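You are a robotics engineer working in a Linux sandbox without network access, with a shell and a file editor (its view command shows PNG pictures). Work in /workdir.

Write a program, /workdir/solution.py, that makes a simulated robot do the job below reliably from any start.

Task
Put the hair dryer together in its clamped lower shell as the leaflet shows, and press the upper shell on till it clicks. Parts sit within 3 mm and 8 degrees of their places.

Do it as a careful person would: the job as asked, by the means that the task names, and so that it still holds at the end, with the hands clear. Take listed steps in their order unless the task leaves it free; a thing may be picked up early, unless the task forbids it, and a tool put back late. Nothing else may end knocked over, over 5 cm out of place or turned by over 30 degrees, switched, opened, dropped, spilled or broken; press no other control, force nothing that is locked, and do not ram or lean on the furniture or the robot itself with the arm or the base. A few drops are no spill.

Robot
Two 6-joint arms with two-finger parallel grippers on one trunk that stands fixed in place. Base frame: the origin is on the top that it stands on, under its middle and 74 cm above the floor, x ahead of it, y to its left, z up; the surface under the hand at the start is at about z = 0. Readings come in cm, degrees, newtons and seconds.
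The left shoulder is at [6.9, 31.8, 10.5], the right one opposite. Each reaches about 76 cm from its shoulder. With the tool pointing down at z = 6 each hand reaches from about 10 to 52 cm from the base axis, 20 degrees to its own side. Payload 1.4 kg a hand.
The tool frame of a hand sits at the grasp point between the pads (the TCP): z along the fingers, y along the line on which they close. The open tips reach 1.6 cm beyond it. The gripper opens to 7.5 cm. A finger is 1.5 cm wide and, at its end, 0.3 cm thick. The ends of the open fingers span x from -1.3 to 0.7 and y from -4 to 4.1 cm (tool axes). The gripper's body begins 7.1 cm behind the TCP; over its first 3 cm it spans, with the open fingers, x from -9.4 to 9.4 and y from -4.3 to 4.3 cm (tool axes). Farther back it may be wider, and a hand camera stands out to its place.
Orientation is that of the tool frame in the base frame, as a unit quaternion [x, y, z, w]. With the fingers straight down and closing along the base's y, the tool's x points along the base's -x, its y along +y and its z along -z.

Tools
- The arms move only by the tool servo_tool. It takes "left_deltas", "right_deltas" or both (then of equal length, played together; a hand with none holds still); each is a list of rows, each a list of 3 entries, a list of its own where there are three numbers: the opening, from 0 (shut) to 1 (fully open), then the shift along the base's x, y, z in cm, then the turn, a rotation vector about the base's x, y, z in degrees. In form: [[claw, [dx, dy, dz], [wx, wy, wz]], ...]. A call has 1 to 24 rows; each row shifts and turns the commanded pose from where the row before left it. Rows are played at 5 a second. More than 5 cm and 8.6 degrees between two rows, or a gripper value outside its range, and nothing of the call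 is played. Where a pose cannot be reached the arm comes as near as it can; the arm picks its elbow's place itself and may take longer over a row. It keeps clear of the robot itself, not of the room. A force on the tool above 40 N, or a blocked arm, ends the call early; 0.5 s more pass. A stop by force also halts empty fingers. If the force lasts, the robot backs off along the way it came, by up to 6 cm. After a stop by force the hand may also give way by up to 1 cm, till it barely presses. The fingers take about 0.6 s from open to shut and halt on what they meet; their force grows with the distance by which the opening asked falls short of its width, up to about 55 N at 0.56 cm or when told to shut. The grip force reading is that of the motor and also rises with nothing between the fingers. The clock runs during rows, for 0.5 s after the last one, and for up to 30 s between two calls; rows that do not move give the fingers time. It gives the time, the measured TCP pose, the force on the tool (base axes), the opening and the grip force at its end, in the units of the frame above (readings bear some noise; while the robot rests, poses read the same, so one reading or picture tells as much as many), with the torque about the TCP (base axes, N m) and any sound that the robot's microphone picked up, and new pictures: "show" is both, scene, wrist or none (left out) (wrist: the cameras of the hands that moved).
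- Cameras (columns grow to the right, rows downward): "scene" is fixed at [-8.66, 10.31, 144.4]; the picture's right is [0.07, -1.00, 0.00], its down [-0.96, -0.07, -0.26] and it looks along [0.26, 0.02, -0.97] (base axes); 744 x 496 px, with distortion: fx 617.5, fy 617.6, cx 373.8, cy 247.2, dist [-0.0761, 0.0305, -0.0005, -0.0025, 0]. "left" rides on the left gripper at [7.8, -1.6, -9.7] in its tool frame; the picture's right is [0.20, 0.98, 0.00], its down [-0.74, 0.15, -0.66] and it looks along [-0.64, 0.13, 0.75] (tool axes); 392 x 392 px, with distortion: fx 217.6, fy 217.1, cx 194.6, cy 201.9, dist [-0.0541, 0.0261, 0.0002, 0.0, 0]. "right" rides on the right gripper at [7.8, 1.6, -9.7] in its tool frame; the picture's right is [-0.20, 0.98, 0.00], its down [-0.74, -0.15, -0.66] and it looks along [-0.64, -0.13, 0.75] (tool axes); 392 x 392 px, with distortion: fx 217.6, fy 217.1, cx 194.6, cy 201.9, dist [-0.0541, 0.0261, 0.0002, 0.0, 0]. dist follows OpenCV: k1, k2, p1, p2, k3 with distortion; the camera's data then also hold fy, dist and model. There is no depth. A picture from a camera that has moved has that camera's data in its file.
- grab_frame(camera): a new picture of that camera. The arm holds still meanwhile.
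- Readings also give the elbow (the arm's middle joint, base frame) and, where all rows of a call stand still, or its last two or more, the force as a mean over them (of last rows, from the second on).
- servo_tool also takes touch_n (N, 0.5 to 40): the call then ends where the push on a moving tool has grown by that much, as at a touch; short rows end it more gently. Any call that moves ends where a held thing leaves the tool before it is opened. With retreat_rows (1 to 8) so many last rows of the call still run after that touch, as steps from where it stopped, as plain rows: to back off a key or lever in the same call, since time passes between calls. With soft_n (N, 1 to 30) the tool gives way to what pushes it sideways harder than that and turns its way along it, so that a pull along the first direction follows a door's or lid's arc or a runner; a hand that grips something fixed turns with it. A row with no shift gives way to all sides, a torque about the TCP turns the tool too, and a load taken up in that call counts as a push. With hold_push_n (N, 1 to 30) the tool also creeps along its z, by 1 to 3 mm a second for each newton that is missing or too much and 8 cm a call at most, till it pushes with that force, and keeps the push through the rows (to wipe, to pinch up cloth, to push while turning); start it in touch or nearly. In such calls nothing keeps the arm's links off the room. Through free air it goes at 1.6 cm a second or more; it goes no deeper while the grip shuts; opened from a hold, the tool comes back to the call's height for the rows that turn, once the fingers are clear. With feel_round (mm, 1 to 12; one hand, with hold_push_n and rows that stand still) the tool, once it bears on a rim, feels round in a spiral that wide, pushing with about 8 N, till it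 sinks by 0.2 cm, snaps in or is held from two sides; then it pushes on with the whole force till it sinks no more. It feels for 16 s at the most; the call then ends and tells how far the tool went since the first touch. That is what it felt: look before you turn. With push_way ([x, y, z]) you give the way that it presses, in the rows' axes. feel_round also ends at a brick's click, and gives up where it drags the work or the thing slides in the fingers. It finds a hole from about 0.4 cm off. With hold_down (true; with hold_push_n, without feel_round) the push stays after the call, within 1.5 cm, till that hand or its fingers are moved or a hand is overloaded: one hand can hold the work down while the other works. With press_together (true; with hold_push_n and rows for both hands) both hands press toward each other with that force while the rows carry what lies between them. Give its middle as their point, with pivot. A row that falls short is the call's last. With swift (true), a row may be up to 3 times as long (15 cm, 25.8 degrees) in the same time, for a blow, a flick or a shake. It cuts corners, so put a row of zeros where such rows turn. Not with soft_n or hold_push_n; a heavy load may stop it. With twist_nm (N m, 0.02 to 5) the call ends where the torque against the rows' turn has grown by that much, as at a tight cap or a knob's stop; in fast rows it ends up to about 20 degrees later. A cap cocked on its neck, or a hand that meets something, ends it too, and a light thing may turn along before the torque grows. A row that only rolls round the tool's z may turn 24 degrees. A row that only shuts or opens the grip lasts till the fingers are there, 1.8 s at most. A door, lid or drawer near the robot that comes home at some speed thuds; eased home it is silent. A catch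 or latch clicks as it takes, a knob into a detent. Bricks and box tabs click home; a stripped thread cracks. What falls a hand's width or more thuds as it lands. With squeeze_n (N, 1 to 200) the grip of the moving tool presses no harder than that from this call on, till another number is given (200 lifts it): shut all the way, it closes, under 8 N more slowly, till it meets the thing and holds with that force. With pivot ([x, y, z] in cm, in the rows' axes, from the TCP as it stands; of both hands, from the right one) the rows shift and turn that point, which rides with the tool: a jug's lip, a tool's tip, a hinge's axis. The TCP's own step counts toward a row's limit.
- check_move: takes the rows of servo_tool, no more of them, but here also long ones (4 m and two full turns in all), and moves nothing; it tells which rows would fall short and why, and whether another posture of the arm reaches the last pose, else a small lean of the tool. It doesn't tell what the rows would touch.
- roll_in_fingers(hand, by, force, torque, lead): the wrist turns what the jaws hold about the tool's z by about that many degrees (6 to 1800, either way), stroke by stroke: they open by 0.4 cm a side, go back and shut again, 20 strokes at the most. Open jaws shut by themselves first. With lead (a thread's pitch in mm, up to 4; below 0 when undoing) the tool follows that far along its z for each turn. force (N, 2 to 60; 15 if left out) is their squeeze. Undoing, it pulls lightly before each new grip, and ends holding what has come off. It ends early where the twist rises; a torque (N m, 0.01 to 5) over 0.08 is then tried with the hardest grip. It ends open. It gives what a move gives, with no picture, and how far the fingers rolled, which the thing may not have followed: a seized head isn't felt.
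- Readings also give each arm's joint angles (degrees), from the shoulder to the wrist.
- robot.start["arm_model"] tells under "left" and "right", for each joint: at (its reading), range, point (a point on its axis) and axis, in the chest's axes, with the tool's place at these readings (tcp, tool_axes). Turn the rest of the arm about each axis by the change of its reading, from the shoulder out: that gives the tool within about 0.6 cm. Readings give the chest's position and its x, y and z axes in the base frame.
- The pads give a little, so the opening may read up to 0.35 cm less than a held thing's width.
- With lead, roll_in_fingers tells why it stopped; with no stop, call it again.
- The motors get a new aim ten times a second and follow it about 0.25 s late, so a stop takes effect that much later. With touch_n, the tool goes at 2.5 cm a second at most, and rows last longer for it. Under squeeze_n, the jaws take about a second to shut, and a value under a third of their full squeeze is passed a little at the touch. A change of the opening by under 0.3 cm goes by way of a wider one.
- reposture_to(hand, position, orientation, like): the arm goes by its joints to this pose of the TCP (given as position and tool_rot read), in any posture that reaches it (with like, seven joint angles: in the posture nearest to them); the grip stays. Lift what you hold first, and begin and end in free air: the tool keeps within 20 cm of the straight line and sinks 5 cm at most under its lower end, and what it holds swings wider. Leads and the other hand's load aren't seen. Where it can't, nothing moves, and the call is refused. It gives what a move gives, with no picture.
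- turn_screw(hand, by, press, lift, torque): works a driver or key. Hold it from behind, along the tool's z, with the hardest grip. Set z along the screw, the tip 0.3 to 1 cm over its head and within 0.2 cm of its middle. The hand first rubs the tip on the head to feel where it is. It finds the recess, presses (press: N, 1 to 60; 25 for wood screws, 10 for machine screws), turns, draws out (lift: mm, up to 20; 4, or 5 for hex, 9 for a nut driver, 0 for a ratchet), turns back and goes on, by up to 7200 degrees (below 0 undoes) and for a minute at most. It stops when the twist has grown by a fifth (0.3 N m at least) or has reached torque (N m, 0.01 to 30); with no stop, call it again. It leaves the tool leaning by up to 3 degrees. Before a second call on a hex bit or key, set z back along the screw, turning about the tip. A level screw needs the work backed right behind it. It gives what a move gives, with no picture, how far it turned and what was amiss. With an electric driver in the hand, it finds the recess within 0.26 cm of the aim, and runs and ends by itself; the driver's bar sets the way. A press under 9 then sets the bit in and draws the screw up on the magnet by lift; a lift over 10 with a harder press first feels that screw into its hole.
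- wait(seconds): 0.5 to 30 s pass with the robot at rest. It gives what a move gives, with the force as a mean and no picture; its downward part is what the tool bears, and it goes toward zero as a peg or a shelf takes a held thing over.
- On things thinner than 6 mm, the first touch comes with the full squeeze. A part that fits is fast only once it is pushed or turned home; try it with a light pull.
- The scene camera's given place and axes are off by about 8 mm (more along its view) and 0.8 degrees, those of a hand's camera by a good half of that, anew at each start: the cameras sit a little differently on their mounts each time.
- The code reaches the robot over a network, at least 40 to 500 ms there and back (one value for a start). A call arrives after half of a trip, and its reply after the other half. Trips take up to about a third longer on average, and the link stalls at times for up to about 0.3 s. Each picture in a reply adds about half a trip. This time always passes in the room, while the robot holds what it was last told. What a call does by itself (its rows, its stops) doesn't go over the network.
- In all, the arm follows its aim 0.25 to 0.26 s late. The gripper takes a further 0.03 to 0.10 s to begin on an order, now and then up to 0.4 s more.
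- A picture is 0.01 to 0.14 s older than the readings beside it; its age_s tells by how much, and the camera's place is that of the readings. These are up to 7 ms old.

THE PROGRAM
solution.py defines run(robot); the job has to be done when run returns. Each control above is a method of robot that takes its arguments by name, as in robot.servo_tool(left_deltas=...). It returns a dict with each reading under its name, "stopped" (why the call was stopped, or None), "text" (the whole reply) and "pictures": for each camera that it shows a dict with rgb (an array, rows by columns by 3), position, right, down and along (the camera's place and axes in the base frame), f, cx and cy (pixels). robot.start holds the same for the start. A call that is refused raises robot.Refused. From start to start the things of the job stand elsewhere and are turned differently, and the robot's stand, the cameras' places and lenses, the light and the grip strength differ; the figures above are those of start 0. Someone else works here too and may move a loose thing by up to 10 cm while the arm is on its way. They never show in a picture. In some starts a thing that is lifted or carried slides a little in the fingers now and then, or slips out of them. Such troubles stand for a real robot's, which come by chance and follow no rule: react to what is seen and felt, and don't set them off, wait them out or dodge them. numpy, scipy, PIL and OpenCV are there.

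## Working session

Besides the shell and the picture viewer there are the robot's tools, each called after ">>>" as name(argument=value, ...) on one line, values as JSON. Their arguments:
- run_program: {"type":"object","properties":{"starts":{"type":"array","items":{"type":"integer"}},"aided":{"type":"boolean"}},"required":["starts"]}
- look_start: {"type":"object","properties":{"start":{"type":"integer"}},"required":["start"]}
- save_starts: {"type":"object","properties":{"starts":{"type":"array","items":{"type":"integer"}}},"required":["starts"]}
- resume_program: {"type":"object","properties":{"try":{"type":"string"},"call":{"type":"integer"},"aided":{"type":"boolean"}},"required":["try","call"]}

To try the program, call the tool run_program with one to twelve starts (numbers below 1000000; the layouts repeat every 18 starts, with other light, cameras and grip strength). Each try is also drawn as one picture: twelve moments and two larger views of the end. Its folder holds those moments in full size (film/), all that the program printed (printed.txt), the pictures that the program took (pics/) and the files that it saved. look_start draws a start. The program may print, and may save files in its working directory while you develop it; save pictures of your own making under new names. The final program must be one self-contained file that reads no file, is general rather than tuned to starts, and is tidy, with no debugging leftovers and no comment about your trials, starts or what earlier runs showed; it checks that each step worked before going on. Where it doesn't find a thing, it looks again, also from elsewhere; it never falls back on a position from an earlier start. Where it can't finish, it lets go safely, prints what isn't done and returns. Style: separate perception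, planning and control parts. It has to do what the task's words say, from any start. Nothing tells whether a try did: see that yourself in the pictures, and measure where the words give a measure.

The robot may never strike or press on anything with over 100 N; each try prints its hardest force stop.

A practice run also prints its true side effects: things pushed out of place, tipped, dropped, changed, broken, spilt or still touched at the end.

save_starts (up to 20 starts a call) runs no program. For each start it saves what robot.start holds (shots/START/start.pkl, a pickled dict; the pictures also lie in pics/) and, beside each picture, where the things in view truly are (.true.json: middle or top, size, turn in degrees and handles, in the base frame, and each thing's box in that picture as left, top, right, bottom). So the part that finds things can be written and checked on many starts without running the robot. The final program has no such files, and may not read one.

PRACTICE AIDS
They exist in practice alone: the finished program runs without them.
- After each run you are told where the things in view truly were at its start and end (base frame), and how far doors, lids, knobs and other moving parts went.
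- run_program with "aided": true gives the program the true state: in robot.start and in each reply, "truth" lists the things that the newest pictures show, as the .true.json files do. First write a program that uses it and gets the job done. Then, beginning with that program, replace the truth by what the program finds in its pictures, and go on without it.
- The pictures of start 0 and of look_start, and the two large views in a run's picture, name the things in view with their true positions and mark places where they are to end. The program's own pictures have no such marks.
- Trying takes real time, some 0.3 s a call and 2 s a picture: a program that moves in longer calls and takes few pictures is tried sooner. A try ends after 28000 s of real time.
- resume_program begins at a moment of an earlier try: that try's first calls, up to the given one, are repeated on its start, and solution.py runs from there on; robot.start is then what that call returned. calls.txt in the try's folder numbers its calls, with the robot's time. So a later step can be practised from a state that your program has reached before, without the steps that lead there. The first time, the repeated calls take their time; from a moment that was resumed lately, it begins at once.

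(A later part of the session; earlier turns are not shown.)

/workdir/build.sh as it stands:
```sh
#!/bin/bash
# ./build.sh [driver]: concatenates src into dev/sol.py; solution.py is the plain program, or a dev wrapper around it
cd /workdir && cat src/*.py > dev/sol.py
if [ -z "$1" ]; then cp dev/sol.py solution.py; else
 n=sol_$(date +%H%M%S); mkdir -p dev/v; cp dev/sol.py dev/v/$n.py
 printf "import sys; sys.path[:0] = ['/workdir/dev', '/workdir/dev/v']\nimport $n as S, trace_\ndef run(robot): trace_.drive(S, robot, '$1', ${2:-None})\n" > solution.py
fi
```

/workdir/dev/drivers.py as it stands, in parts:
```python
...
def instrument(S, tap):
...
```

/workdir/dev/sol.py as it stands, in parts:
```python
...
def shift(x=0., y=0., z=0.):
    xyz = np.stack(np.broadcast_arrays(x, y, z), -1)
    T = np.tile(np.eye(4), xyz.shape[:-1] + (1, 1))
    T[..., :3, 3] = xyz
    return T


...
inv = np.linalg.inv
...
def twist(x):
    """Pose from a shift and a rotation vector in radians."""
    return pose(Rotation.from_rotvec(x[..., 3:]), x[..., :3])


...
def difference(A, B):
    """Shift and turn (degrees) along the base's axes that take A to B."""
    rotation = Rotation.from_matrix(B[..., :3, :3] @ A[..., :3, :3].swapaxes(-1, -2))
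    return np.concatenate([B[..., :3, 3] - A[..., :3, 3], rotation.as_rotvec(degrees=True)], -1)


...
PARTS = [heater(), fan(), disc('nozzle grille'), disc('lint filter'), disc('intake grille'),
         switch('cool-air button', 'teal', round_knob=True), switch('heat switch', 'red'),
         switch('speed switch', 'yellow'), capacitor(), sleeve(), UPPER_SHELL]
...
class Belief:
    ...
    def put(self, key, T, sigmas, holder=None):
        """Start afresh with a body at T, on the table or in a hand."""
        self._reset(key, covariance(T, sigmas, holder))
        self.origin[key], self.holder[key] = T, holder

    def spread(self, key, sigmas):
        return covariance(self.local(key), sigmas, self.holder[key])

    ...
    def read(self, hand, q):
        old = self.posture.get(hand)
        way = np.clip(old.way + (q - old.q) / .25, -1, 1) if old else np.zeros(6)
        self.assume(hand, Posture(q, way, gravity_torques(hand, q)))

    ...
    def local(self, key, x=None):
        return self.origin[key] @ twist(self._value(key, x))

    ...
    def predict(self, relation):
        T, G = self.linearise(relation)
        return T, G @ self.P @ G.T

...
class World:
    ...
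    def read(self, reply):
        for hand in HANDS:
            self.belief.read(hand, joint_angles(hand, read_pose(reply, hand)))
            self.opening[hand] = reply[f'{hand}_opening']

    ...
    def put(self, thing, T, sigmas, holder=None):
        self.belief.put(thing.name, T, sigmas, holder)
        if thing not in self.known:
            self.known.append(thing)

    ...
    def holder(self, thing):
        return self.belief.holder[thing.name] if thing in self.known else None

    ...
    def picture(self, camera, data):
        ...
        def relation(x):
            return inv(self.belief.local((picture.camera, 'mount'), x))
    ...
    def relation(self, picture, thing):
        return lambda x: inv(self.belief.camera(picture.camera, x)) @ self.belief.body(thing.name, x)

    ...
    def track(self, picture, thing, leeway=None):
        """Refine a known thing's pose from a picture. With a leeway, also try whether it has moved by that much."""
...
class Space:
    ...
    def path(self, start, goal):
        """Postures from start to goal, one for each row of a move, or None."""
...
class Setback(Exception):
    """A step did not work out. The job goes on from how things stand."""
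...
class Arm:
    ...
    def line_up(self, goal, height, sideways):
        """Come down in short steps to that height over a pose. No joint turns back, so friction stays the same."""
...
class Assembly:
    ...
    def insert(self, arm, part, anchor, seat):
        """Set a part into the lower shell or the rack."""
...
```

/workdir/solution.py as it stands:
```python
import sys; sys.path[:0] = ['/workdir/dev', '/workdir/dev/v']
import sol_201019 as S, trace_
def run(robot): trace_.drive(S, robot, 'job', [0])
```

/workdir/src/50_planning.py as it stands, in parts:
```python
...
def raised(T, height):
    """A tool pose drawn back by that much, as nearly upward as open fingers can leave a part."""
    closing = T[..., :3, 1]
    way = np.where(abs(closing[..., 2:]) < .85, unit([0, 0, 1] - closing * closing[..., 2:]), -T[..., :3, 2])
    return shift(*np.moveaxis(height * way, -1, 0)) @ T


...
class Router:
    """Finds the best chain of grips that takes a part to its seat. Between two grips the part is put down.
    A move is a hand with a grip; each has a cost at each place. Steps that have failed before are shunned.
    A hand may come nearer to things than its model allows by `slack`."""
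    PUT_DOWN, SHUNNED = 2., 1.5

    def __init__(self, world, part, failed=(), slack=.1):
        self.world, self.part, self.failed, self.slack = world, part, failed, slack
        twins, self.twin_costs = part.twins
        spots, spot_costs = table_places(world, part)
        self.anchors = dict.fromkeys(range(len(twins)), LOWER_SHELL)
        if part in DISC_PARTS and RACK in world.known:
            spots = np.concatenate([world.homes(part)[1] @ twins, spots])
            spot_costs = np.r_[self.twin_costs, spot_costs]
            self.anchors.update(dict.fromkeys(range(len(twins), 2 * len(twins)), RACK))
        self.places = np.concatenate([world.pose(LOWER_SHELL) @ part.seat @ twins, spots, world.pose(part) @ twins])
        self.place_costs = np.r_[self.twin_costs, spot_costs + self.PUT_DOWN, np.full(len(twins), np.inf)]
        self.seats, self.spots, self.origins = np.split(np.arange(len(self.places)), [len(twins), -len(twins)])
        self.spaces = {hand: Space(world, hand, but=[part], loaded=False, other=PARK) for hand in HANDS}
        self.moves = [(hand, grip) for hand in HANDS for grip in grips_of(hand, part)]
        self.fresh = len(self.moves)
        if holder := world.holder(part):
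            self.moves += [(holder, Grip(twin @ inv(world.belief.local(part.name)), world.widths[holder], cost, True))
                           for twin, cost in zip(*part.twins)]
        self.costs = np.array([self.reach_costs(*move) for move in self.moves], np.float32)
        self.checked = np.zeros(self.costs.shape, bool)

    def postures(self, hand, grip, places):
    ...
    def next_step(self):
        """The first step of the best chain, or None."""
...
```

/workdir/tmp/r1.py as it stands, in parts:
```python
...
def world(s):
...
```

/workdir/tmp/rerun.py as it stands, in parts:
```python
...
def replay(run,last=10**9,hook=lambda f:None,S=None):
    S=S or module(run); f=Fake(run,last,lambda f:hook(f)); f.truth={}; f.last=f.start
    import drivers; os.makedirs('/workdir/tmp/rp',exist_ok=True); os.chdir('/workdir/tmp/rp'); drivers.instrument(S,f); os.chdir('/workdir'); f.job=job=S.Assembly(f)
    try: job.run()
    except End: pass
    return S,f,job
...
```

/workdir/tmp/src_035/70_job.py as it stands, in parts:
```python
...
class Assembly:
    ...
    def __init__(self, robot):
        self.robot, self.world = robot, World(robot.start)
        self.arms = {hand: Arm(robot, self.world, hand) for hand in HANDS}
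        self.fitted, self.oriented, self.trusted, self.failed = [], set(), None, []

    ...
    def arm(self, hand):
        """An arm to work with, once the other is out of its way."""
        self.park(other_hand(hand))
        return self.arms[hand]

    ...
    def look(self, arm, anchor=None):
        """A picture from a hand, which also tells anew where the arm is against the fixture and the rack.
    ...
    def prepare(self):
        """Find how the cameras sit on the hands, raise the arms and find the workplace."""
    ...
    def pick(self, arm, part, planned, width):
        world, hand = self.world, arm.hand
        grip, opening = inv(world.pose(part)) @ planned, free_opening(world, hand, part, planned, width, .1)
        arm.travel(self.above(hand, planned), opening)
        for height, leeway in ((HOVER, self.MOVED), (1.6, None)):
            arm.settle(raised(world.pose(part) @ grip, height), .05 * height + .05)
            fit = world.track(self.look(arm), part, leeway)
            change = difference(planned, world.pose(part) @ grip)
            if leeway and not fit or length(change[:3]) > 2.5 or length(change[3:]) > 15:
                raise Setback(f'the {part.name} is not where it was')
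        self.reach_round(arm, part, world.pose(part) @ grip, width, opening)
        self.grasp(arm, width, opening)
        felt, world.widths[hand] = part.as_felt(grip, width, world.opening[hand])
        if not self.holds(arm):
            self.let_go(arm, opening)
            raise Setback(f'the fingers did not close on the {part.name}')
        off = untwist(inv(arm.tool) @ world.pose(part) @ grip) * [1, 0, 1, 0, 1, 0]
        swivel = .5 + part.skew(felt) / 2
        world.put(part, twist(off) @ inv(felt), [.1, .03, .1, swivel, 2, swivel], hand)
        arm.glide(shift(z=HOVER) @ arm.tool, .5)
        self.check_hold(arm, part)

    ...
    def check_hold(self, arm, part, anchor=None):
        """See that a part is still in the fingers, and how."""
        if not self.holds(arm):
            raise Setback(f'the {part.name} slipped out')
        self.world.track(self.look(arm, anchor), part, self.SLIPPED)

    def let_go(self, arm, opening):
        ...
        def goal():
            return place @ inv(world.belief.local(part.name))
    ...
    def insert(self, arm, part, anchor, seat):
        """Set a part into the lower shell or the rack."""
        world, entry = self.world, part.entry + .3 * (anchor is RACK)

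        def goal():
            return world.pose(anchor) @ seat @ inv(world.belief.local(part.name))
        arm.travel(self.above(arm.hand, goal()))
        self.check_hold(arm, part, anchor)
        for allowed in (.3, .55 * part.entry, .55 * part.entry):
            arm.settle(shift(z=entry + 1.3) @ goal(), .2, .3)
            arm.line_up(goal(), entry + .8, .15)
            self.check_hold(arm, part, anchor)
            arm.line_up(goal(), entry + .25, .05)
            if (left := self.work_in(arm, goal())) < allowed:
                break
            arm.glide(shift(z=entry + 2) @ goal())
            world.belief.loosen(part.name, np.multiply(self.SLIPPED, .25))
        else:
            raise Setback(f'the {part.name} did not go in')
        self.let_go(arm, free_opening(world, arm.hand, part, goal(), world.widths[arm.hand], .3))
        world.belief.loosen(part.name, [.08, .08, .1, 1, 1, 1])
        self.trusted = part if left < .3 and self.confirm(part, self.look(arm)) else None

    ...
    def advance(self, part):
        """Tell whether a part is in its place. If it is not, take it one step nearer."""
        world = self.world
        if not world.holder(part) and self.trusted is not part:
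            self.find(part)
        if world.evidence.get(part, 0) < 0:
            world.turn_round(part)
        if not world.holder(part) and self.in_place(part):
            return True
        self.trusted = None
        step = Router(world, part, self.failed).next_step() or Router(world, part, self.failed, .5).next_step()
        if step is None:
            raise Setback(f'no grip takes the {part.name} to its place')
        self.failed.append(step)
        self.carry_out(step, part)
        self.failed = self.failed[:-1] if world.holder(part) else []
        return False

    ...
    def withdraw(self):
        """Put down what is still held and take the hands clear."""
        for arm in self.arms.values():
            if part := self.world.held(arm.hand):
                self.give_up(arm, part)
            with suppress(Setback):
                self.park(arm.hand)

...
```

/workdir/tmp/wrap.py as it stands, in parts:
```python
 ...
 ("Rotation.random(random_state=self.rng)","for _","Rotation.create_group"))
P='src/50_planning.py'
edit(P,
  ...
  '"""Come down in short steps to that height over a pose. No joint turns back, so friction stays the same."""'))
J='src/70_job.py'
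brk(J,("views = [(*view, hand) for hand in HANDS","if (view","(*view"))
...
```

View /workdir/tmp/a.png

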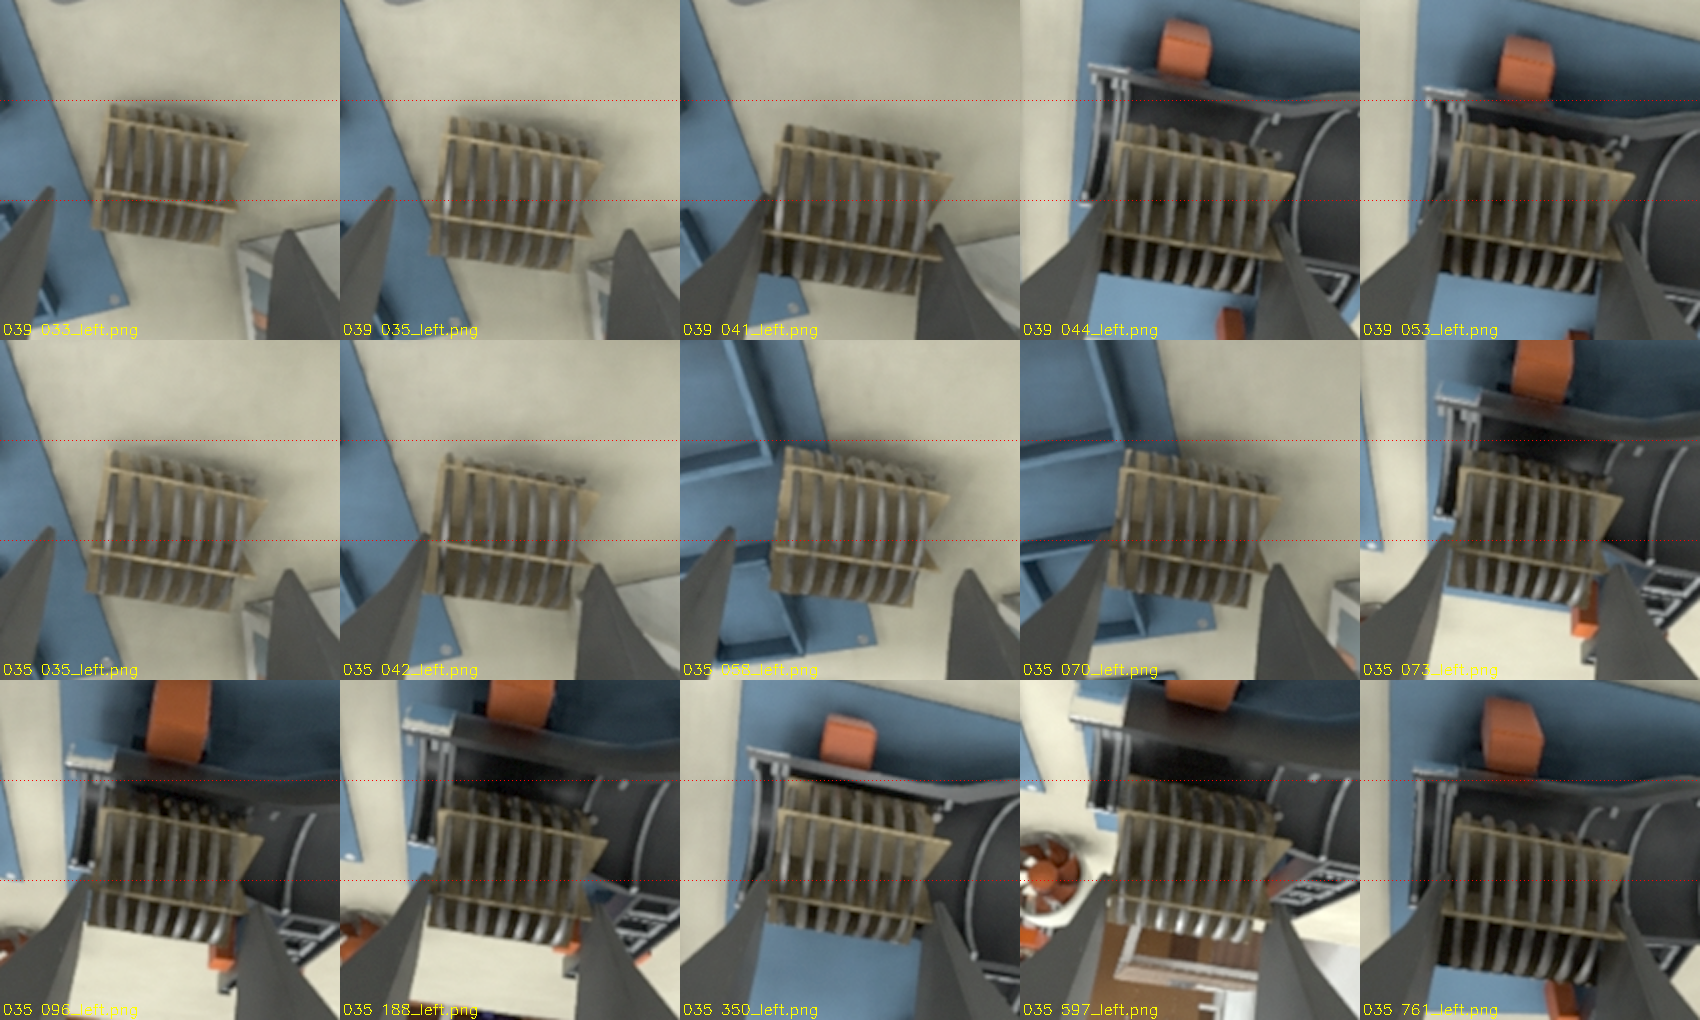

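```bash
cd /workdir && sed -n '/^class World/,/# ---- fitting/p' src/40_world.py | head -135; sed -n '/^def fit_colours/,/^def fit_edges/p;/^def rated_fit/,$p' src/30_vision.py | grep -v '^$' | head -60
```

```text
class World:
    """What the robot knows: the filter, the things in it, the top view and the room that is free of walls."""
    GOOD = .6       # the quality from which a fit is believed

    def __init__(self, start):
        self.belief, self.rng = Belief(start), np.random.default_rng(0)
        self.known, self.survey, self.overview, self.inland = [], [], None, None
        self.opening, self.widths, self.tones, self.evidence = {}, {}, {}, {}
        self.read(start)
        self.footing = np.vstack([self.balls(hand)[0][:, :2] for hand in HANDS] + [[(-35, -38), (-35, 38)]])
        self.walls = ConvexHull(self.footing).equations

    def read(self, reply):
        for hand in HANDS:
            self.belief.read(hand, joint_angles(hand, read_pose(reply, hand)))
            self.opening[hand] = reply[f'{hand}_opening']

    def pose(self, thing):
        return self.belief.body(thing.name)

    def put(self, thing, T, sigmas, holder=None):
        self.belief.put(thing.name, T, sigmas, holder)
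        if thing not in self.known:
            self.known.append(thing)

    def forget(self, thing):
        self.known = [other for other in self.known if other is not thing]
        self.evidence.pop(thing, None)

    def tie(self, thing, anchor, offset, sigmas):
        """Put a thing at about that offset from another."""
        self.put(thing, self.pose(anchor) @ offset, [9, 9, 9, 30, 30, 30])
        self.belief.absorb(lambda x: inv(self.belief.body(anchor.name, x)) @ self.belief.body(thing.name, x),
                           offset, inv(covariance(offset, sigmas)))

    def holder(self, thing):
        return self.belief.holder[thing.name] if thing in self.known else None

    def in_dryer(self, part):
        return inv(self.pose(LOWER_SHELL)) @ self.pose(part)

    def homes(self, part):
        """Where a part belongs in the dryer and, if it is a disc, in the rack."""
        racked = [self.pose(RACK) @ DISCS[part.name][0]] if part in DISC_PARTS and RACK in self.known else []
        return [self.pose(LOWER_SHELL) @ part.seat] + racked

    def held(self, hand):
        return next((thing for thing in self.known if self.belief.holder[thing.name] == hand), None)

    def blocks(self, but=()):
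        return STAND + [block.placed(self.pose(thing)) for thing in self.known
                        if thing not in but and not self.belief.holder[thing.name] for block in thing.blocks]

    def balls(self, hand):
        return robot_balls(hand, self.belief.joints(hand), self.opening[hand])

    def support(self, xy, radius):
        """Height of the table or of the plate that lies on it there, and whether that is all even."""
        point = np.r_[xy, TRAY_Z / 2]
        if min(block.distance(np.r_[xy, z]) for block in self.blocks(but=PARTS) for z in (2., 4.)) < radius / 2:
            return PLATE_Z, False
        for thing, z in ((LOWER_SHELL, PLATE_Z), (RACK, TRAY_Z)):
            if thing in self.known:
                plate = thing.blocks[0].placed(self.pose(thing))
                beyond = (abs(apply(inv(plate.T), point)) - plate.half)[:2].max()
                if beyond < radius:
                    return z * (beyond < 0), beyond < -radius
        near = length(TopView.CELLS - xy)
        ring = (near > radius / 2) & (near < radius + 1.5)
        blue, table = (self.overview.share(paint)[ring].sum() + 1e-6 for paint in ('blue', 'table'))
        return TRAY_Z * (blue > table), min(blue, table) < .15 * max(blue, table)

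    # ---- pictures

    def picture(self, camera, data):
        tones = self.tones.setdefault(camera, [])
        tones.append(table_tone(data['rgb'], tones))
        picture = Picture(camera, data, tones[-1])
        picture.pose = self.belief.camera(camera)
        sets = [POST_BALLS.T[:3].T, POST_BALLS[:, 3]], *([values[:ARM_BALL_COUNT if hand == camera else None]
                                                          for values in self.balls(hand)] for hand in HANDS)
        picture.cover_with_balls(*map(np.concatenate, zip(*sets)))
        if camera in HANDS:
            picture.posture, picture.gripper = self.belief.posture[camera], gripper_mesh(camera, self.opening[camera])
        return picture

    @contextmanager
    def at(self, picture):
        """Go back to the posture in which a picture was taken."""
        now = self.belief.posture.get(picture.camera)
        if now:
            self.belief.assume(picture.camera, picture.posture)
        picture.pose = self.belief.camera(picture.camera)
        yield
        picture.pose = self.belief.camera(picture.camera)
        if now:
            self.belief.assume(picture.camera, now)

    def bodies(self, picture, but=None):
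        """Meshes and poses, in the camera's frame, of all that may hide something in a picture."""
        bodies = [(thing.mesh, inv(picture.pose) @ self.pose(thing)) for thing in self.known if thing is not but]
        if picture.gripper:
            bodies.append((picture.gripper, inv(self.belief.local((picture.camera, 'mount')))))
        return bodies

    def beside(self, picture, thing, T):
        """Those of the bodies that lie in the same direction as a thing at T."""
        def cone(mesh, at):
            middle = apply(at, mesh.middle)
            return unit(middle), np.arcsin(mesh.radius / length(middle)) if length(middle) > mesh.radius else np.pi
        axis, angle = cone(thing.mesh, T)
        return [body for body in self.bodies(picture, thing)
                if np.arccos(np.clip(cone(*body)[0] @ axis, -1, 1)) < angle + cone(*body)[1] + .1]

    def top_view(self, pictures, but=()):
        """The top view without the robot's hands and the known things. Plates stay in it, as things may lie on them."""
        masks = []
        for picture in pictures:
            with self.at(picture):
                shown = [thing.mesh for thing in but]
                solids = [solid for mesh, T in self.bodies(picture) if mesh not in shown
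                          for solid in moved(T, *mesh.solids) if solid[2] != PAINT['blue']]
                masks.append(picture.silhouette(solids, 4) | (picture.raw.min(-1) > GLARE))
        return TopView(pictures, masks)

    def map_room(self):
        """Bring the top view up to date. There is no wall where there is table."""
        self.overview = self.top_view(self.survey, but=PARTS)
        table = (self.overview.share('table') > .6).astype(np.uint8)
        table = cv2.morphologyEx(table, cv2.MORPH_OPEN, cv2.getStructuringElement(cv2.MORPH_ELLIPSE, (11, 11))) > 0
        self.walls = ConvexHull(np.vstack([self.footing, TopView.CELLS[table]])).equations
        edges = ConvexHull(np.vstack([[(3, -40), (3, 40), (10, 0)], TopView.CELLS[table]])).equations
        self.inland = -(TopView.CELLS @ edges[:, :2].T + edges[:, 2]).max(-1)

    def wall_distance(self, points):
def fit_colours(picture, mesh, others, T, spread, rng):
    """Score and pose of the best match of a mesh's colours near T."""
    score = -1.
    for share in (1., .15):
        stencil = Stencil(picture, mesh, T, others)
        if not stencil.size:
            break
        score, T, pixels = stencil.search(share * spread, rng)
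        if pixels < 3 * stencil.gap:
            break
    return score, T
# ======================================================================================================================
# Perception: the filter over arms, cameras and things
# ======================================================================================================================
def camera_pose(data):
    return pose(Rotation.from_matrix(np.transpose([data['right'], data['down'], data['along']])), data['position'])
def read_pose(reply, hand):
    return pose(Rotation.from_quat(reply[f'{hand}_tool_rot']), reply[f'{hand}_position'])
def covariance(T, sigmas, held=False):
    """Covariance of a twist of T, from spreads in cm and degrees along its parent's axes and, as a seventh, about its
    own y. A held thing turns about the tool's origin, any other about its own."""
    root = adjoint(inv(T if held else shift(*-T[:3, 3]) @ T)) * np.multiply(sigmas[:6], [1, 1, 1, DEG, DEG, DEG])
    return root @ root.T + np.diag([0, 0, 0, 0, np.radians(sum(sigmas[6:])) ** 2, 0])
@dataclass
class Posture:
    """An arm's joint readings, the way each joint last moved, and the torque of gravity on it."""
    q: np.ndarray
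    way: np.ndarray
    load: np.ndarray
class Belief:
    """Extended Kalman filter. A joint is off from its reading by an offset, sag, play and a passing slack."""
    SLACK = .09
    def __init__(self, start):
        self.x, self.P = np.zeros(0), np.zeros((0, 0))
        self.index, self.origin, self.holder, self.posture = {}, {}, {}, {}
        for hand in HANDS:
            for term, sigmas in (('offset', [2.] * 6), ('sag', [0, .12, .15, .6, .6, .6]), ('play', [.15] * 6),
                                 ('slack', [self.SLACK] * 6), ('stand', [.2, .2, .3])):
                self._reset((hand, term), np.diag(np.square(sigmas)))
            mount = inv(read_pose(start, hand)) @ camera_pose(start['pictures'][hand])
            self.put((hand, 'mount'), mount, [.5, .5, .5, .6, .6, .6])
        self.put('scene', camera_pose(start['pictures']['scene']), [.8, .8, 1.2, .7, .7, .7])
    def _reset(self, key, spread):
        if key not in self.index:
            self.index[key] = np.arange(len(spread)) + len(self.x)
            self.x, self.P = np.pad(self.x, (0, len(spread))), np.pad(self.P, (0, len(spread)))
        at = self.index[key]
        self.x[at], self.P[at], self.P[:, at] = 0, 0, 0
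        self.P[np.ix_(at, at)] = spread
    def put(self, key, T, sigmas, holder=None):
        """Start afresh with a body at T, on the table or in a hand."""
        self._reset(key, covariance(T, sigmas, holder))
        self.origin[key], self.holder[key] = T, holder
    def spread(self, key, sigmas):
        return covariance(self.local(key), sigmas, self.holder[key])
    def loosen(self, key, sigmas):
        """Allow for a body having moved by about that much along its parent's axes."""
        self.P[np.ix_(self.index[key], self.index[key])] += self.spread(key, sigmas)
    def slacken(self, hand, degrees):
        """Allow for an arm's joints being off by about that much more in this posture."""
```

```bash
cd /workdir && sed -n 1,18p dev/trace_.py; cat tmp/rerun.py; sed -n '/^def rated_fit/,/^# ====/p' src/30_vision.py; sed -n '/    def search/,/^def /p' src/30_vision.py
```

```text
"""dev wrapper: logs calls, pictures and world snapshots; drivers"""
import pickle, time, copy, os, traceback, numpy as np, sys
np.set_printoptions(precision=2, suppress=True, linewidth=190)
class Tap:
    def __init__(s, robot):
        s._r, s.start, s.Refused, s.n, s.f, s.truth, s.last = robot, robot.start, robot.Refused, 0, open('calls.pkl', 'wb'), {}, robot.start
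        s.note('start', {}, robot.start)
    def note(s, name, kw, r):
        for t in r.get('truth', []): s.truth[t['name']] = t
        pickle.dump((name, kw, r), s.f); s.f.flush(); s.last = r
    def __getattr__(s, name):
        def call(**kw):
            r = getattr(s._r, name)(**kw); s.n += 1; s.note(name, kw, r)
            if r.get('stopped'): print('   [%d] STOPPED' % s.n, r['stopped'])
            for l in r.get('text','').splitlines():
                if any(x in l for x in ('sound','heard','click','thud','crack','microphone')): print('   [%d]' % s.n, l)
            return r
        return call
"""replay.py RUN [last]: feeds a run's replies to the program version that made it; hooks may be set by importing"""
import sys, re, importlib, numpy as np, os
sys.path[:0]=['/workdir/dev','/workdir/dev/v']
import trace_
class End(Exception): pass
class Fake:
    Refused=type('Refused',(Exception,),{})
    def __init__(s,run,last,hook): s.C=trace_.load(run); s.start=s.C[0][2]; s.n=0; s.lastn=min(last,len(s.C)-1); s.hook=hook
    def __getattr__(s,name):
        def call(**kw):
            s.hook(s)
            s.n+=1
            if s.n>s.lastn: raise End
            nm,k,r=s.C[s.n]
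            if nm!=name: print('DIVERGED at',s.n,nm,name); raise End
            return r
        return call
def module(run): return importlib.import_module(re.search(r'sol_\d+',open(f'/workdir/runs/{run}/solution.py').read()).group())
def replay(run,last=10**9,hook=lambda f:None,S=None):
    S=S or module(run); f=Fake(run,last,lambda f:hook(f)); f.truth={}; f.last=f.start
    import drivers; os.makedirs('/workdir/tmp/rp',exist_ok=True); os.chdir('/workdir/tmp/rp'); drivers.instrument(S,f); os.chdir('/workdir'); f.job=job=S.Assembly(f)
    try: job.run()
    except End: pass
    return S,f,job
if __name__=='__main__':
    def hook(f):
        if f.n%20==0:
            b=f.job.world.belief; sd=np.sqrt(np.diag(b.P))
            print(f.n,*[f"{h} {b._value((h,'stand'),None)} sd {sd[b.index[h,'stand']]} j1 {b._value((h,'offset'),None)[0]:.2f}" for h in ('left','right')], b.body('lower shell')[:2,3] if 'lower shell' in b.index else '',flush=True)
    S,f,job=replay(sys.argv[1],int(sys.argv[2]),hook)
    import pickle; w=job.world
    pickle.dump((w.belief.x,w.belief.P,w.belief.index,w.belief.origin,w.belief.holder,w.belief.posture,[t.name for t in w.known],w.tones),open('tmp/snap.pkl','wb'))
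    def search(self, spread, rng):
        """Score and pose of the best place within a covariance, and how many pixels away that is."""
        slopes = self.picture.lens.slopes(self.T, self.points).astype(np.float32)
        values, vectors = np.linalg.eigh(spread)
        root = vectors * np.sqrt(np.maximum(values, 0))
        pixels = (slopes @ root).reshape(-1, 6).astype(np.float32)
        values, vectors = np.linalg.eigh(pixels.T @ pixels / len(self.uv))
        count = int(np.clip(8 * np.sqrt(1 + values / self.gap ** 2).prod(), 100, 5000))
        tries = np.vstack([np.zeros(6), 1.2 * rng.normal(size=(count, 6))])
        for width in (1., .7, .45, .25, None):
            moves = (tries.astype(np.float32) @ pixels.T).reshape(len(tries), -1, 2)
            scores = self.scores(self.uv.astype(np.float32) + moves)
            order = np.argsort(.004 * np.square(tries).sum(1) - scores)
            if width:
                noise = rng.normal(size=(240, 6)) / np.sqrt(2 + 3 * values / (width * self.gap) ** 2) @ vectors.T
                tries = np.vstack([tries[order[:8]], np.tile(tries[order[:8]], (30, 1)) + noise])
        best = order[0]
        return scores[best], self.T @ twist(root @ tries[best]), length(moves[best]).mean()


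@dataclass
class Fit:
    T: np.ndarray            # the mesh's pose in the camera
    information: np.ndarray  # what the picture alone says about a twist of that pose ...
    pull: np.ndarray         # ... and where it would take it
    colours: float           # how well the colours agree, up to 1
    edges: float             # share of the expected edges that are there
    size: float              # how much outline is in view
    quality: float = 0.      # both agreements against those of a good picture


def fit_edges(picture, mesh, others, T, prior, spread, reaches=(3, 2, 1.5, 1.5)):
```

```bash
cd /workdir && sed -n '/^def rated_fit/,/^class /p' src/*.py | head -16; cat > tmp/r20.py <<'E'
import sys, copy, json, cv2, numpy as np
sys.path.insert(0,'/workdir/tmp'); import rerun
S,f,job=rerun.replay('039_start135',31)
w=job.world; H=S.PARTS[0]; b=w.belief
print('holder',w.holder(H),b.local(H.name)[:3,3])
def load(run,n):
    d=json.load(open(f'runs/{run}/pics/{n:03d}_left.json')); d['rgb']=cv2.imread(f'runs/{run}/pics/{n:03d}_left.png')[...,::-1].copy(); return d
known=list(w.known); w.known=[H]
for run,n in [('039_start135',41),('039_start135',44)]+[('035_start135',k) for k in (42,70,73,96,188,272,350,597)]:
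    p=w.picture('left',load(run,n)); rel=w.relation(p,H); T,sp=b.predict(rel); M=b.local(('left','mount'))
    out=[]
    for lee in (None,job.SLIPPED,[.5,.01,1.,.1,15,.1]):
        fit=w.fit(p,H,T,sp+(b.spread(H.name,lee) if lee else 0))
        out.append('q%.2f e%.2f d%s r%.0f'%(fit.quality,fit.edges,((M@fit.T)-(M@T))[:3,3].round(2),S.difference(M@T,M@fit.T)[4]) if fit else 'none')
    print(run[:3],n,' | '.join(out))
E
OMP_NUM_THREADS=1 OPENBLAS_NUM_THREADS=1 python tmp/r20.py
```

```text
def rated_fit(picture, thing, others, T, prior, spread):
    fit = fit_edges(picture, thing.mesh, others, T, prior, spread)
    if fit:
        fit.quality = np.sqrt(max(fit.colours, 0) * fit.edges) / thing.clarity
    return fit


def distinct(places):
    return [place for k, place in enumerate(places) if all(length(place - earlier) > 1.2 for earlier in places[:k])]


def top_probes(thing, rest):
    """Points, paints and weights that tell a thing from above: its upper faces, and a rim where it is not."""
    corners = apply(rest, thing.mesh.vertices)
    step = np.clip(thing.mesh.radius / 25, .2, .6)
    xs, ys = (np.arange(low - 2, high + 2, step) for low, high in zip(corners.min(0)[:2], corners.max(0)[:2]))
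holder left [-0.05 -0.    2.28]
039 41 q0.73 e0.32 d[-0.05 -0.    0.15] r-2 | q0.68 e0.29 d[-0.11 -0.    0.26] r-2 | q0.68 e0.28 d[-0.11  0.    0.27] r-2
039 44 q0.53 e0.30 d[-0.01 -0.08  0.13] r-1 | q0.63 e0.31 d[-0.52 -0.06  0.72] r-8 | q0.44 e0.16 d[1.55 0.05 0.33] r8
035 42 q0.46 e0.17 d[ 0.2   0.05 -0.01] r2 | q0.50 e0.20 d[ 0.26  0.04 -0.01] r0 | q0.69 e0.33 d[-0.74 -0.08  2.19] r-9
035 70 q0.36 e0.13 d[0.09 0.03 0.01] r1 | q0.48 e0.27 d[-0.14  0.01  1.  ] r-8 | q0.73 e0.39 d[-0.83 -0.06  2.57] r-7
035 73 q0.31 e0.15 d[-0.09  0.06 -0.01] r-2 | q0.42 e0.18 d[ 0.93 -0.    0.31] r17 | q0.56 e0.31 d[-1.1  -0.06  2.81] r-14
035 96 q0.34 e0.16 d[-0.07  0.06 -0.05] r-2 | q0.50 e0.22 d[0.86 0.03 0.6 ] r6 | q0.42 e0.15 d[ 1.07 -0.01  2.37] r11
035 188 q0.36 e0.18 d[-0.13 -0.04 -0.12] r-1 | q0.50 e0.25 d[ 0.02 -0.01  1.49] r5 | q0.51 e0.26 d[-0.32 -0.07  2.02] r4
035 272 q0.28 e0.10 d[ 0.11  0.05 -0.01] r0 | q0.56 e0.25 d[1.13 0.06 0.26] r11 | q0.50 e0.18 d[0.21 0.01 1.46] r-1
035 350 q0.30 e0.11 d[ 0.05 -0.06 -0.08] r1 | q0.52 e0.21 d[ 1.45 -0.01  0.12] r4 | q0.48 e0.24 d[ 0.23 -0.01  1.42] r11
035 597 q0.33 e0.15 d[ 0.07  0.04 -0.05] r1 | q0.42 e0.17 d[0.73 0.06 0.5 ] r3 | q0.48 e0.19 d[ 0.03 -0.03  1.83] r11
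```

```bash
cd /workdir && python - <<'E'
def edit(f,*pairs):
    s=open(f).read()
    for a,b in pairs:
        assert s.count(a)==1,(f,a,s.count(a)); s=s.replace(a,b)
    open(f,'w').write(s)
edit('src/50_planning.py',
('''    A hand may come nearer to things than its model allows by `slack`."""
    PUT_DOWN, SHUNNED = 2., 1.5

    def __init__(self, world, part, failed=(), slack=.1):''',
'''    A hand may come nearer to things than its model allows by `slack`. With `regrip`, a part that is held goes to its
    seat in that grip only if there is no good way to a fresh one."""
    PUT_DOWN, SHUNNED, STALE = 2., 1.5, 8.

    def __init__(self, world, part, failed=(), slack=.1, regrip=False):'''),
("""        self.checked = np.zeros(self.costs.shape, bool)
""","""        self.costs[self.fresh:, self.seats] += self.STALE * regrip
        self.checked = np.zeros(self.costs.shape, bool)
"""))
edit('src/70_job.py',
("self.fitted, self.oriented, self.trusted, self.failed = [], set(), None, []",
 "self.fitted, self.oriented, self.trusted, self.failed, self.regrip = [], set(), None, [], False"),
('''        """See that a part is still in the fingers, and how."""''','''        """See that a part is still in the fingers. Tells whether a picture shows how it sits there."""'''),
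("        self.world.track(self.look(arm, anchor), part, self.SLIPPED)\n","        return bool(self.world.track(self.look(arm, anchor), part, self.SLIPPED))\n"),
("""            self.check_hold(arm, part, anchor)
            arm.line_up(goal(), entry + .25, .05)""","""            seen = self.check_hold(arm, part, anchor)
            arm.line_up(goal(), entry + .25, .05)"""),
("""        else:
            raise Setback(f'the {part.name} did not go in')""","""        else:
            self.regrip = not seen
            raise Setback(f'the {part.name} did not go in')"""),
("""        world.put(part, twist(off) @ inv(felt), [.1, .03, .1, swivel, 2, swivel], hand)
""","""        world.put(part, twist(off) @ inv(felt), [.1, .03, .1, swivel, 2, swivel], hand)
        self.regrip = False
"""),
("""        step = Router(world, part, self.failed).next_step() or Router(world, part, self.failed, .5).next_step()
""","""        router = partial(Router, world, part, self.failed, regrip=self.regrip)
        step = router().next_step() or router(slack=.5).next_step()
"""))
E
cat >> dev/drivers.py <<'E'
def high(S, tap, arg):
    """takes the first grip on each part farther out than the program believes"""
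    log=instrument(S,tap); job=S.Assembly(tap); done=set(); old=S.Assembly.pick
    def pick(job,arm,part,planned,width):
        if part in done: return old(job,arm,part,planned,width)
        d=dict(arg)[S.PARTS.index(part)]
        old(job,arm,part,S.raised(planned,d),width); done.add(part); w=job.world
        w.put(part,S.shift(z=-d)@w.belief.local(part.name),[.05,.03,.05,.5,1,.5],arm.hand); log('FALSE BELIEF')
    S.Assembly.pick=pick
    job.prepare()
    for k,_ in arg:
        try: job.fit(S.PARTS[k])
        except S.Setback as e: print('GAVE UP',e)
    print('fitted',[p.name[:6] for p in job.fitted]); job.withdraw()
E
./build.sh job "[8]"
```

```text
(no output)
```

>>> resume_program(try="035_start136", call=441, aided=true)

```text
start 136: the program ran to its end; ended at 624 s after 0 calls; force stops 0; side effects: none; picture: runs/040_start136/film.png
truly, at the start (base frame, cm): nozzle grille middle [26.5, 44.0, 3.0], turned -90.0 degrees; lint filter middle [27.5, 49.0, 4.1], turned -90.0 degrees; intake grille middle [27.5, 54.0, 4.1], turned -90.0 degrees; heater coil middle [12.1, 46.7, 2.6], turned -170.0 degrees; fan motor middle [30.1, 64.2, 3.6], turned -117.0 degrees; cool-air button middle [20.2, 15.9, 1.6], turned 132.0 degrees; speed switch middle [40.7, 8.8, 1.6], turned 62.0 degrees; capacitor middle [31.9, -23.8, 1.4], turned -20.0 degrees; cord sleeve middle [16.8, -20.2, 1.2], turned 153.0 degrees; upper dryer shell middle [54.6, -13.0, 2.1], turned 99.0 degrees; leaflet middle [57.5, 23.4, 13.3], turned -91.0 degrees
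truly, at the end (base frame, cm): nozzle grille middle [35.5, 36.3, 5.1], turned -90.0 degrees; lint filter middle [35.5, 21.4, 5.1], turned -90.0 degrees; intake grille middle [35.5, 20.2, 5.2], turned -90.0 degrees; heater coil middle [35.5, 32.5, 5.2], turned -90.0 degrees; fan motor middle [35.5, 25.2, 5.1], turned -90.0 degrees; cool-air button middle [29.9, 24.4, 5.5], turned 89.0 degrees; heat switch middle [27.6, 24.4, 5.5], turned 90.0 degrees; speed switch middle [25.3, 24.4, 5.5], turned 90.0 degrees; capacitor middle [18.8, -1.5, 0.9], turned 64.0 degrees; cord sleeve middle [16.8, -20.2, 1.2], turned 153.0 degrees; upper dryer shell middle [54.6, -13.0, 2.1], turned 99.0 degrees; leaflet middle [57.5, 23.4, 13.3], turned -91.0 degrees
Traceback (most recent call last):
  File "/workdir/dev/trace_.py", line 22, in drive
    try: getattr(drivers, name)(S, tap, arg)
         ~~~~~~~~~~~~~~~~~~~~~~^^^^^^^^^^^^^
  File "/workdir/dev/drivers.py", line 69, in job
    log=instrument(S,tap); job=S.Assembly(tap)
                               ~~~~~~~~~~^^^^^
  File "/workdir/dev/v/sol_201459.py", line 2130, in __init__
    self.robot, self.world = robot, World(robot.start)
                                    ~~~~~^^^^^^^^^^^^^
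  File "/workdir/dev/v/sol_201459.py", line 1148, in __init__
    self.belief, self.rng = Belief(start), np.random.default_rng(0)
                            ~~~~~~^^^^^^^
  File "/workdir/dev/v/sol_201459.py", line 945, in __init__
    mount = inv(read_pose(start, hand)) @ camera_pose(start['pictures'][hand])
                                                      ~~~~~~~~~~~~~~~~~^^^^^^
KeyError: 'right'
calls 0 cpu 0 s robot time 624.3 MB 89
```

```bash
cd /workdir && r=$(ls runs | tail -1); grep -E "ROUTE|recognise capa|PICK|PUT_|INSERT|SETBACK|IN PLACE| 0.00 ->" runs/$r/log.txt | cut -c1-250; ./build.sh high "[(0,1.35),(1,1.2)]"
```

```text
(no output)
```

>>> run_program(starts=[135,4], aided=true)

```text
start 135: the program ran to its end; ended at 494 s after 350 calls; force stops 0; side effects: none; picture: runs/041_start135/film.png
truly, at the start (base frame, cm): nozzle grille middle [21.0, 1.5, 3.0], turned 0.0 degrees; lint filter middle [16.0, 2.5, 4.1], turned 0.0 degrees; intake grille middle [11.0, 2.5, 4.1], turned 0.0 degrees; heater coil middle [16.4, 22.8, 2.6], turned 65.0 degrees; fan motor middle [23.1, -13.4, 3.6], turned 96.0 degrees; cool-air button middle [59.3, -17.2, 1.6], turned -42.0 degrees; heat switch middle [44.9, -14.9, 1.6], turned -133.0 degrees; speed switch middle [55.3, 0.0, 1.6], turned 4.0 degrees; capacitor middle [62.3, 9.7, 1.1], turned 115.0 degrees; cord sleeve middle [56.5, 17.9, 1.2], turned 39.0 degrees; upper dryer shell middle [84.9, 15.0, 2.2], turned 136.0 degrees; leaflet middle [43.3, 33.8, 13.3], turned -3.0 degrees
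truly, at the end (base frame, cm): nozzle grille middle [21.0, 1.5, 3.0], turned 0.0 degrees; lint filter middle [16.0, 2.5, 4.1], turned 0.0 degrees; intake grille middle [11.0, 2.5, 4.1], turned 0.0 degrees; heater coil middle [32.4, 10.5, 5.1], turned 0.0 degrees; fan motor middle [39.9, 10.5, 5.2], turned 0.0 degrees; cool-air button middle [59.3, -17.2, 1.6], turned -42.0 degrees; heat switch middle [44.9, -14.9, 1.6], turned -133.0 degrees; speed switch middle [55.3, 0.0, 1.6], turned 4.0 degrees; capacitor middle [62.3, 9.7, 1.1], turned 115.0 degrees; cord sleeve middle [56.5, 17.9, 1.2], turned 39.0 degrees; upper dryer shell middle [84.9, 15.0, 2.2], turned 136.0 degrees; leaflet middle [43.3, 33.8, 13.3], turned -3.0 degrees
fitted ['heater', 'fan mo']
calls 350 cpu 49 s robot time 493.7 MB 213

start 4: the program ran to its end; ended at 318 s after 188 calls; force stops 0; side effects: none; picture: runs/041_start4/film.png
truly, at the start (base frame, cm): nozzle grille middle [31.5, 39.0, 3.0], turned -90.0 degrees; lint filter middle [32.5, 44.0, 4.1], turned -90.0 degrees; intake grille middle [32.5, 49.0, 4.1], turned -90.0 degrees; heater coil middle [44.3, 62.3, 2.6], turned -125.0 degrees; fan motor middle [23.9, 55.7, 3.6], turned -176.0 degrees; cool-air button middle [8.2, 8.2, 1.6], turned 179.0 degrees; heat switch middle [19.1, 1.1, 1.6], turned 45.0 degrees; speed switch middle [55.8, -15.6, 1.6], turned -6.0 degrees; capacitor middle [40.7, 2.9, 1.1], turned -29.0 degrees; cord sleeve middle [32.7, -32.7, 1.2], turned -83.0 degrees; upper dryer shell middle [40.1, -15.5, 2.2], turned -90.0 degrees; clean sled middle [30.0, 91.0, 1.6], turned -90.0 degrees; taped drive lid middle [42.1, 87.0, 2.5], turned -90.0 degrees
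truly, at the end (base frame, cm): nozzle grille middle [31.5, 39.0, 3.0], turned -90.0 degrees; lint filter middle [32.5, 44.0, 4.1], turned -90.0 degrees; intake grille middle [32.5, 49.0, 4.1], turned -90.0 degrees; heater coil middle [40.5, 27.7, 5.3], turned -90.0 degrees; fan motor middle [40.5, 20.1, 5.1], turned -90.0 degrees; cool-air button middle [8.2, 8.2, 1.6], turned 179.0 degrees; heat switch middle [19.1, 1.1, 1.6], turned 45.0 degrees; speed switch middle [55.8, -15.6, 1.6], turned -6.0 degrees; capacitor middle [40.7, 2.9, 1.1], turned -29.0 degrees; cord sleeve middle [32.7, -32.7, 1.2], turned -83.0 degrees; upper dryer shell middle [40.1, -15.5, 2.2], turned -90.0 degrees; leaflet middle [60.7, 18.9, 13.3], turned -93.0 degrees
fitted ['heater', 'fan mo']
calls 188 cpu 38 s robot time 318.1 MB 212
```

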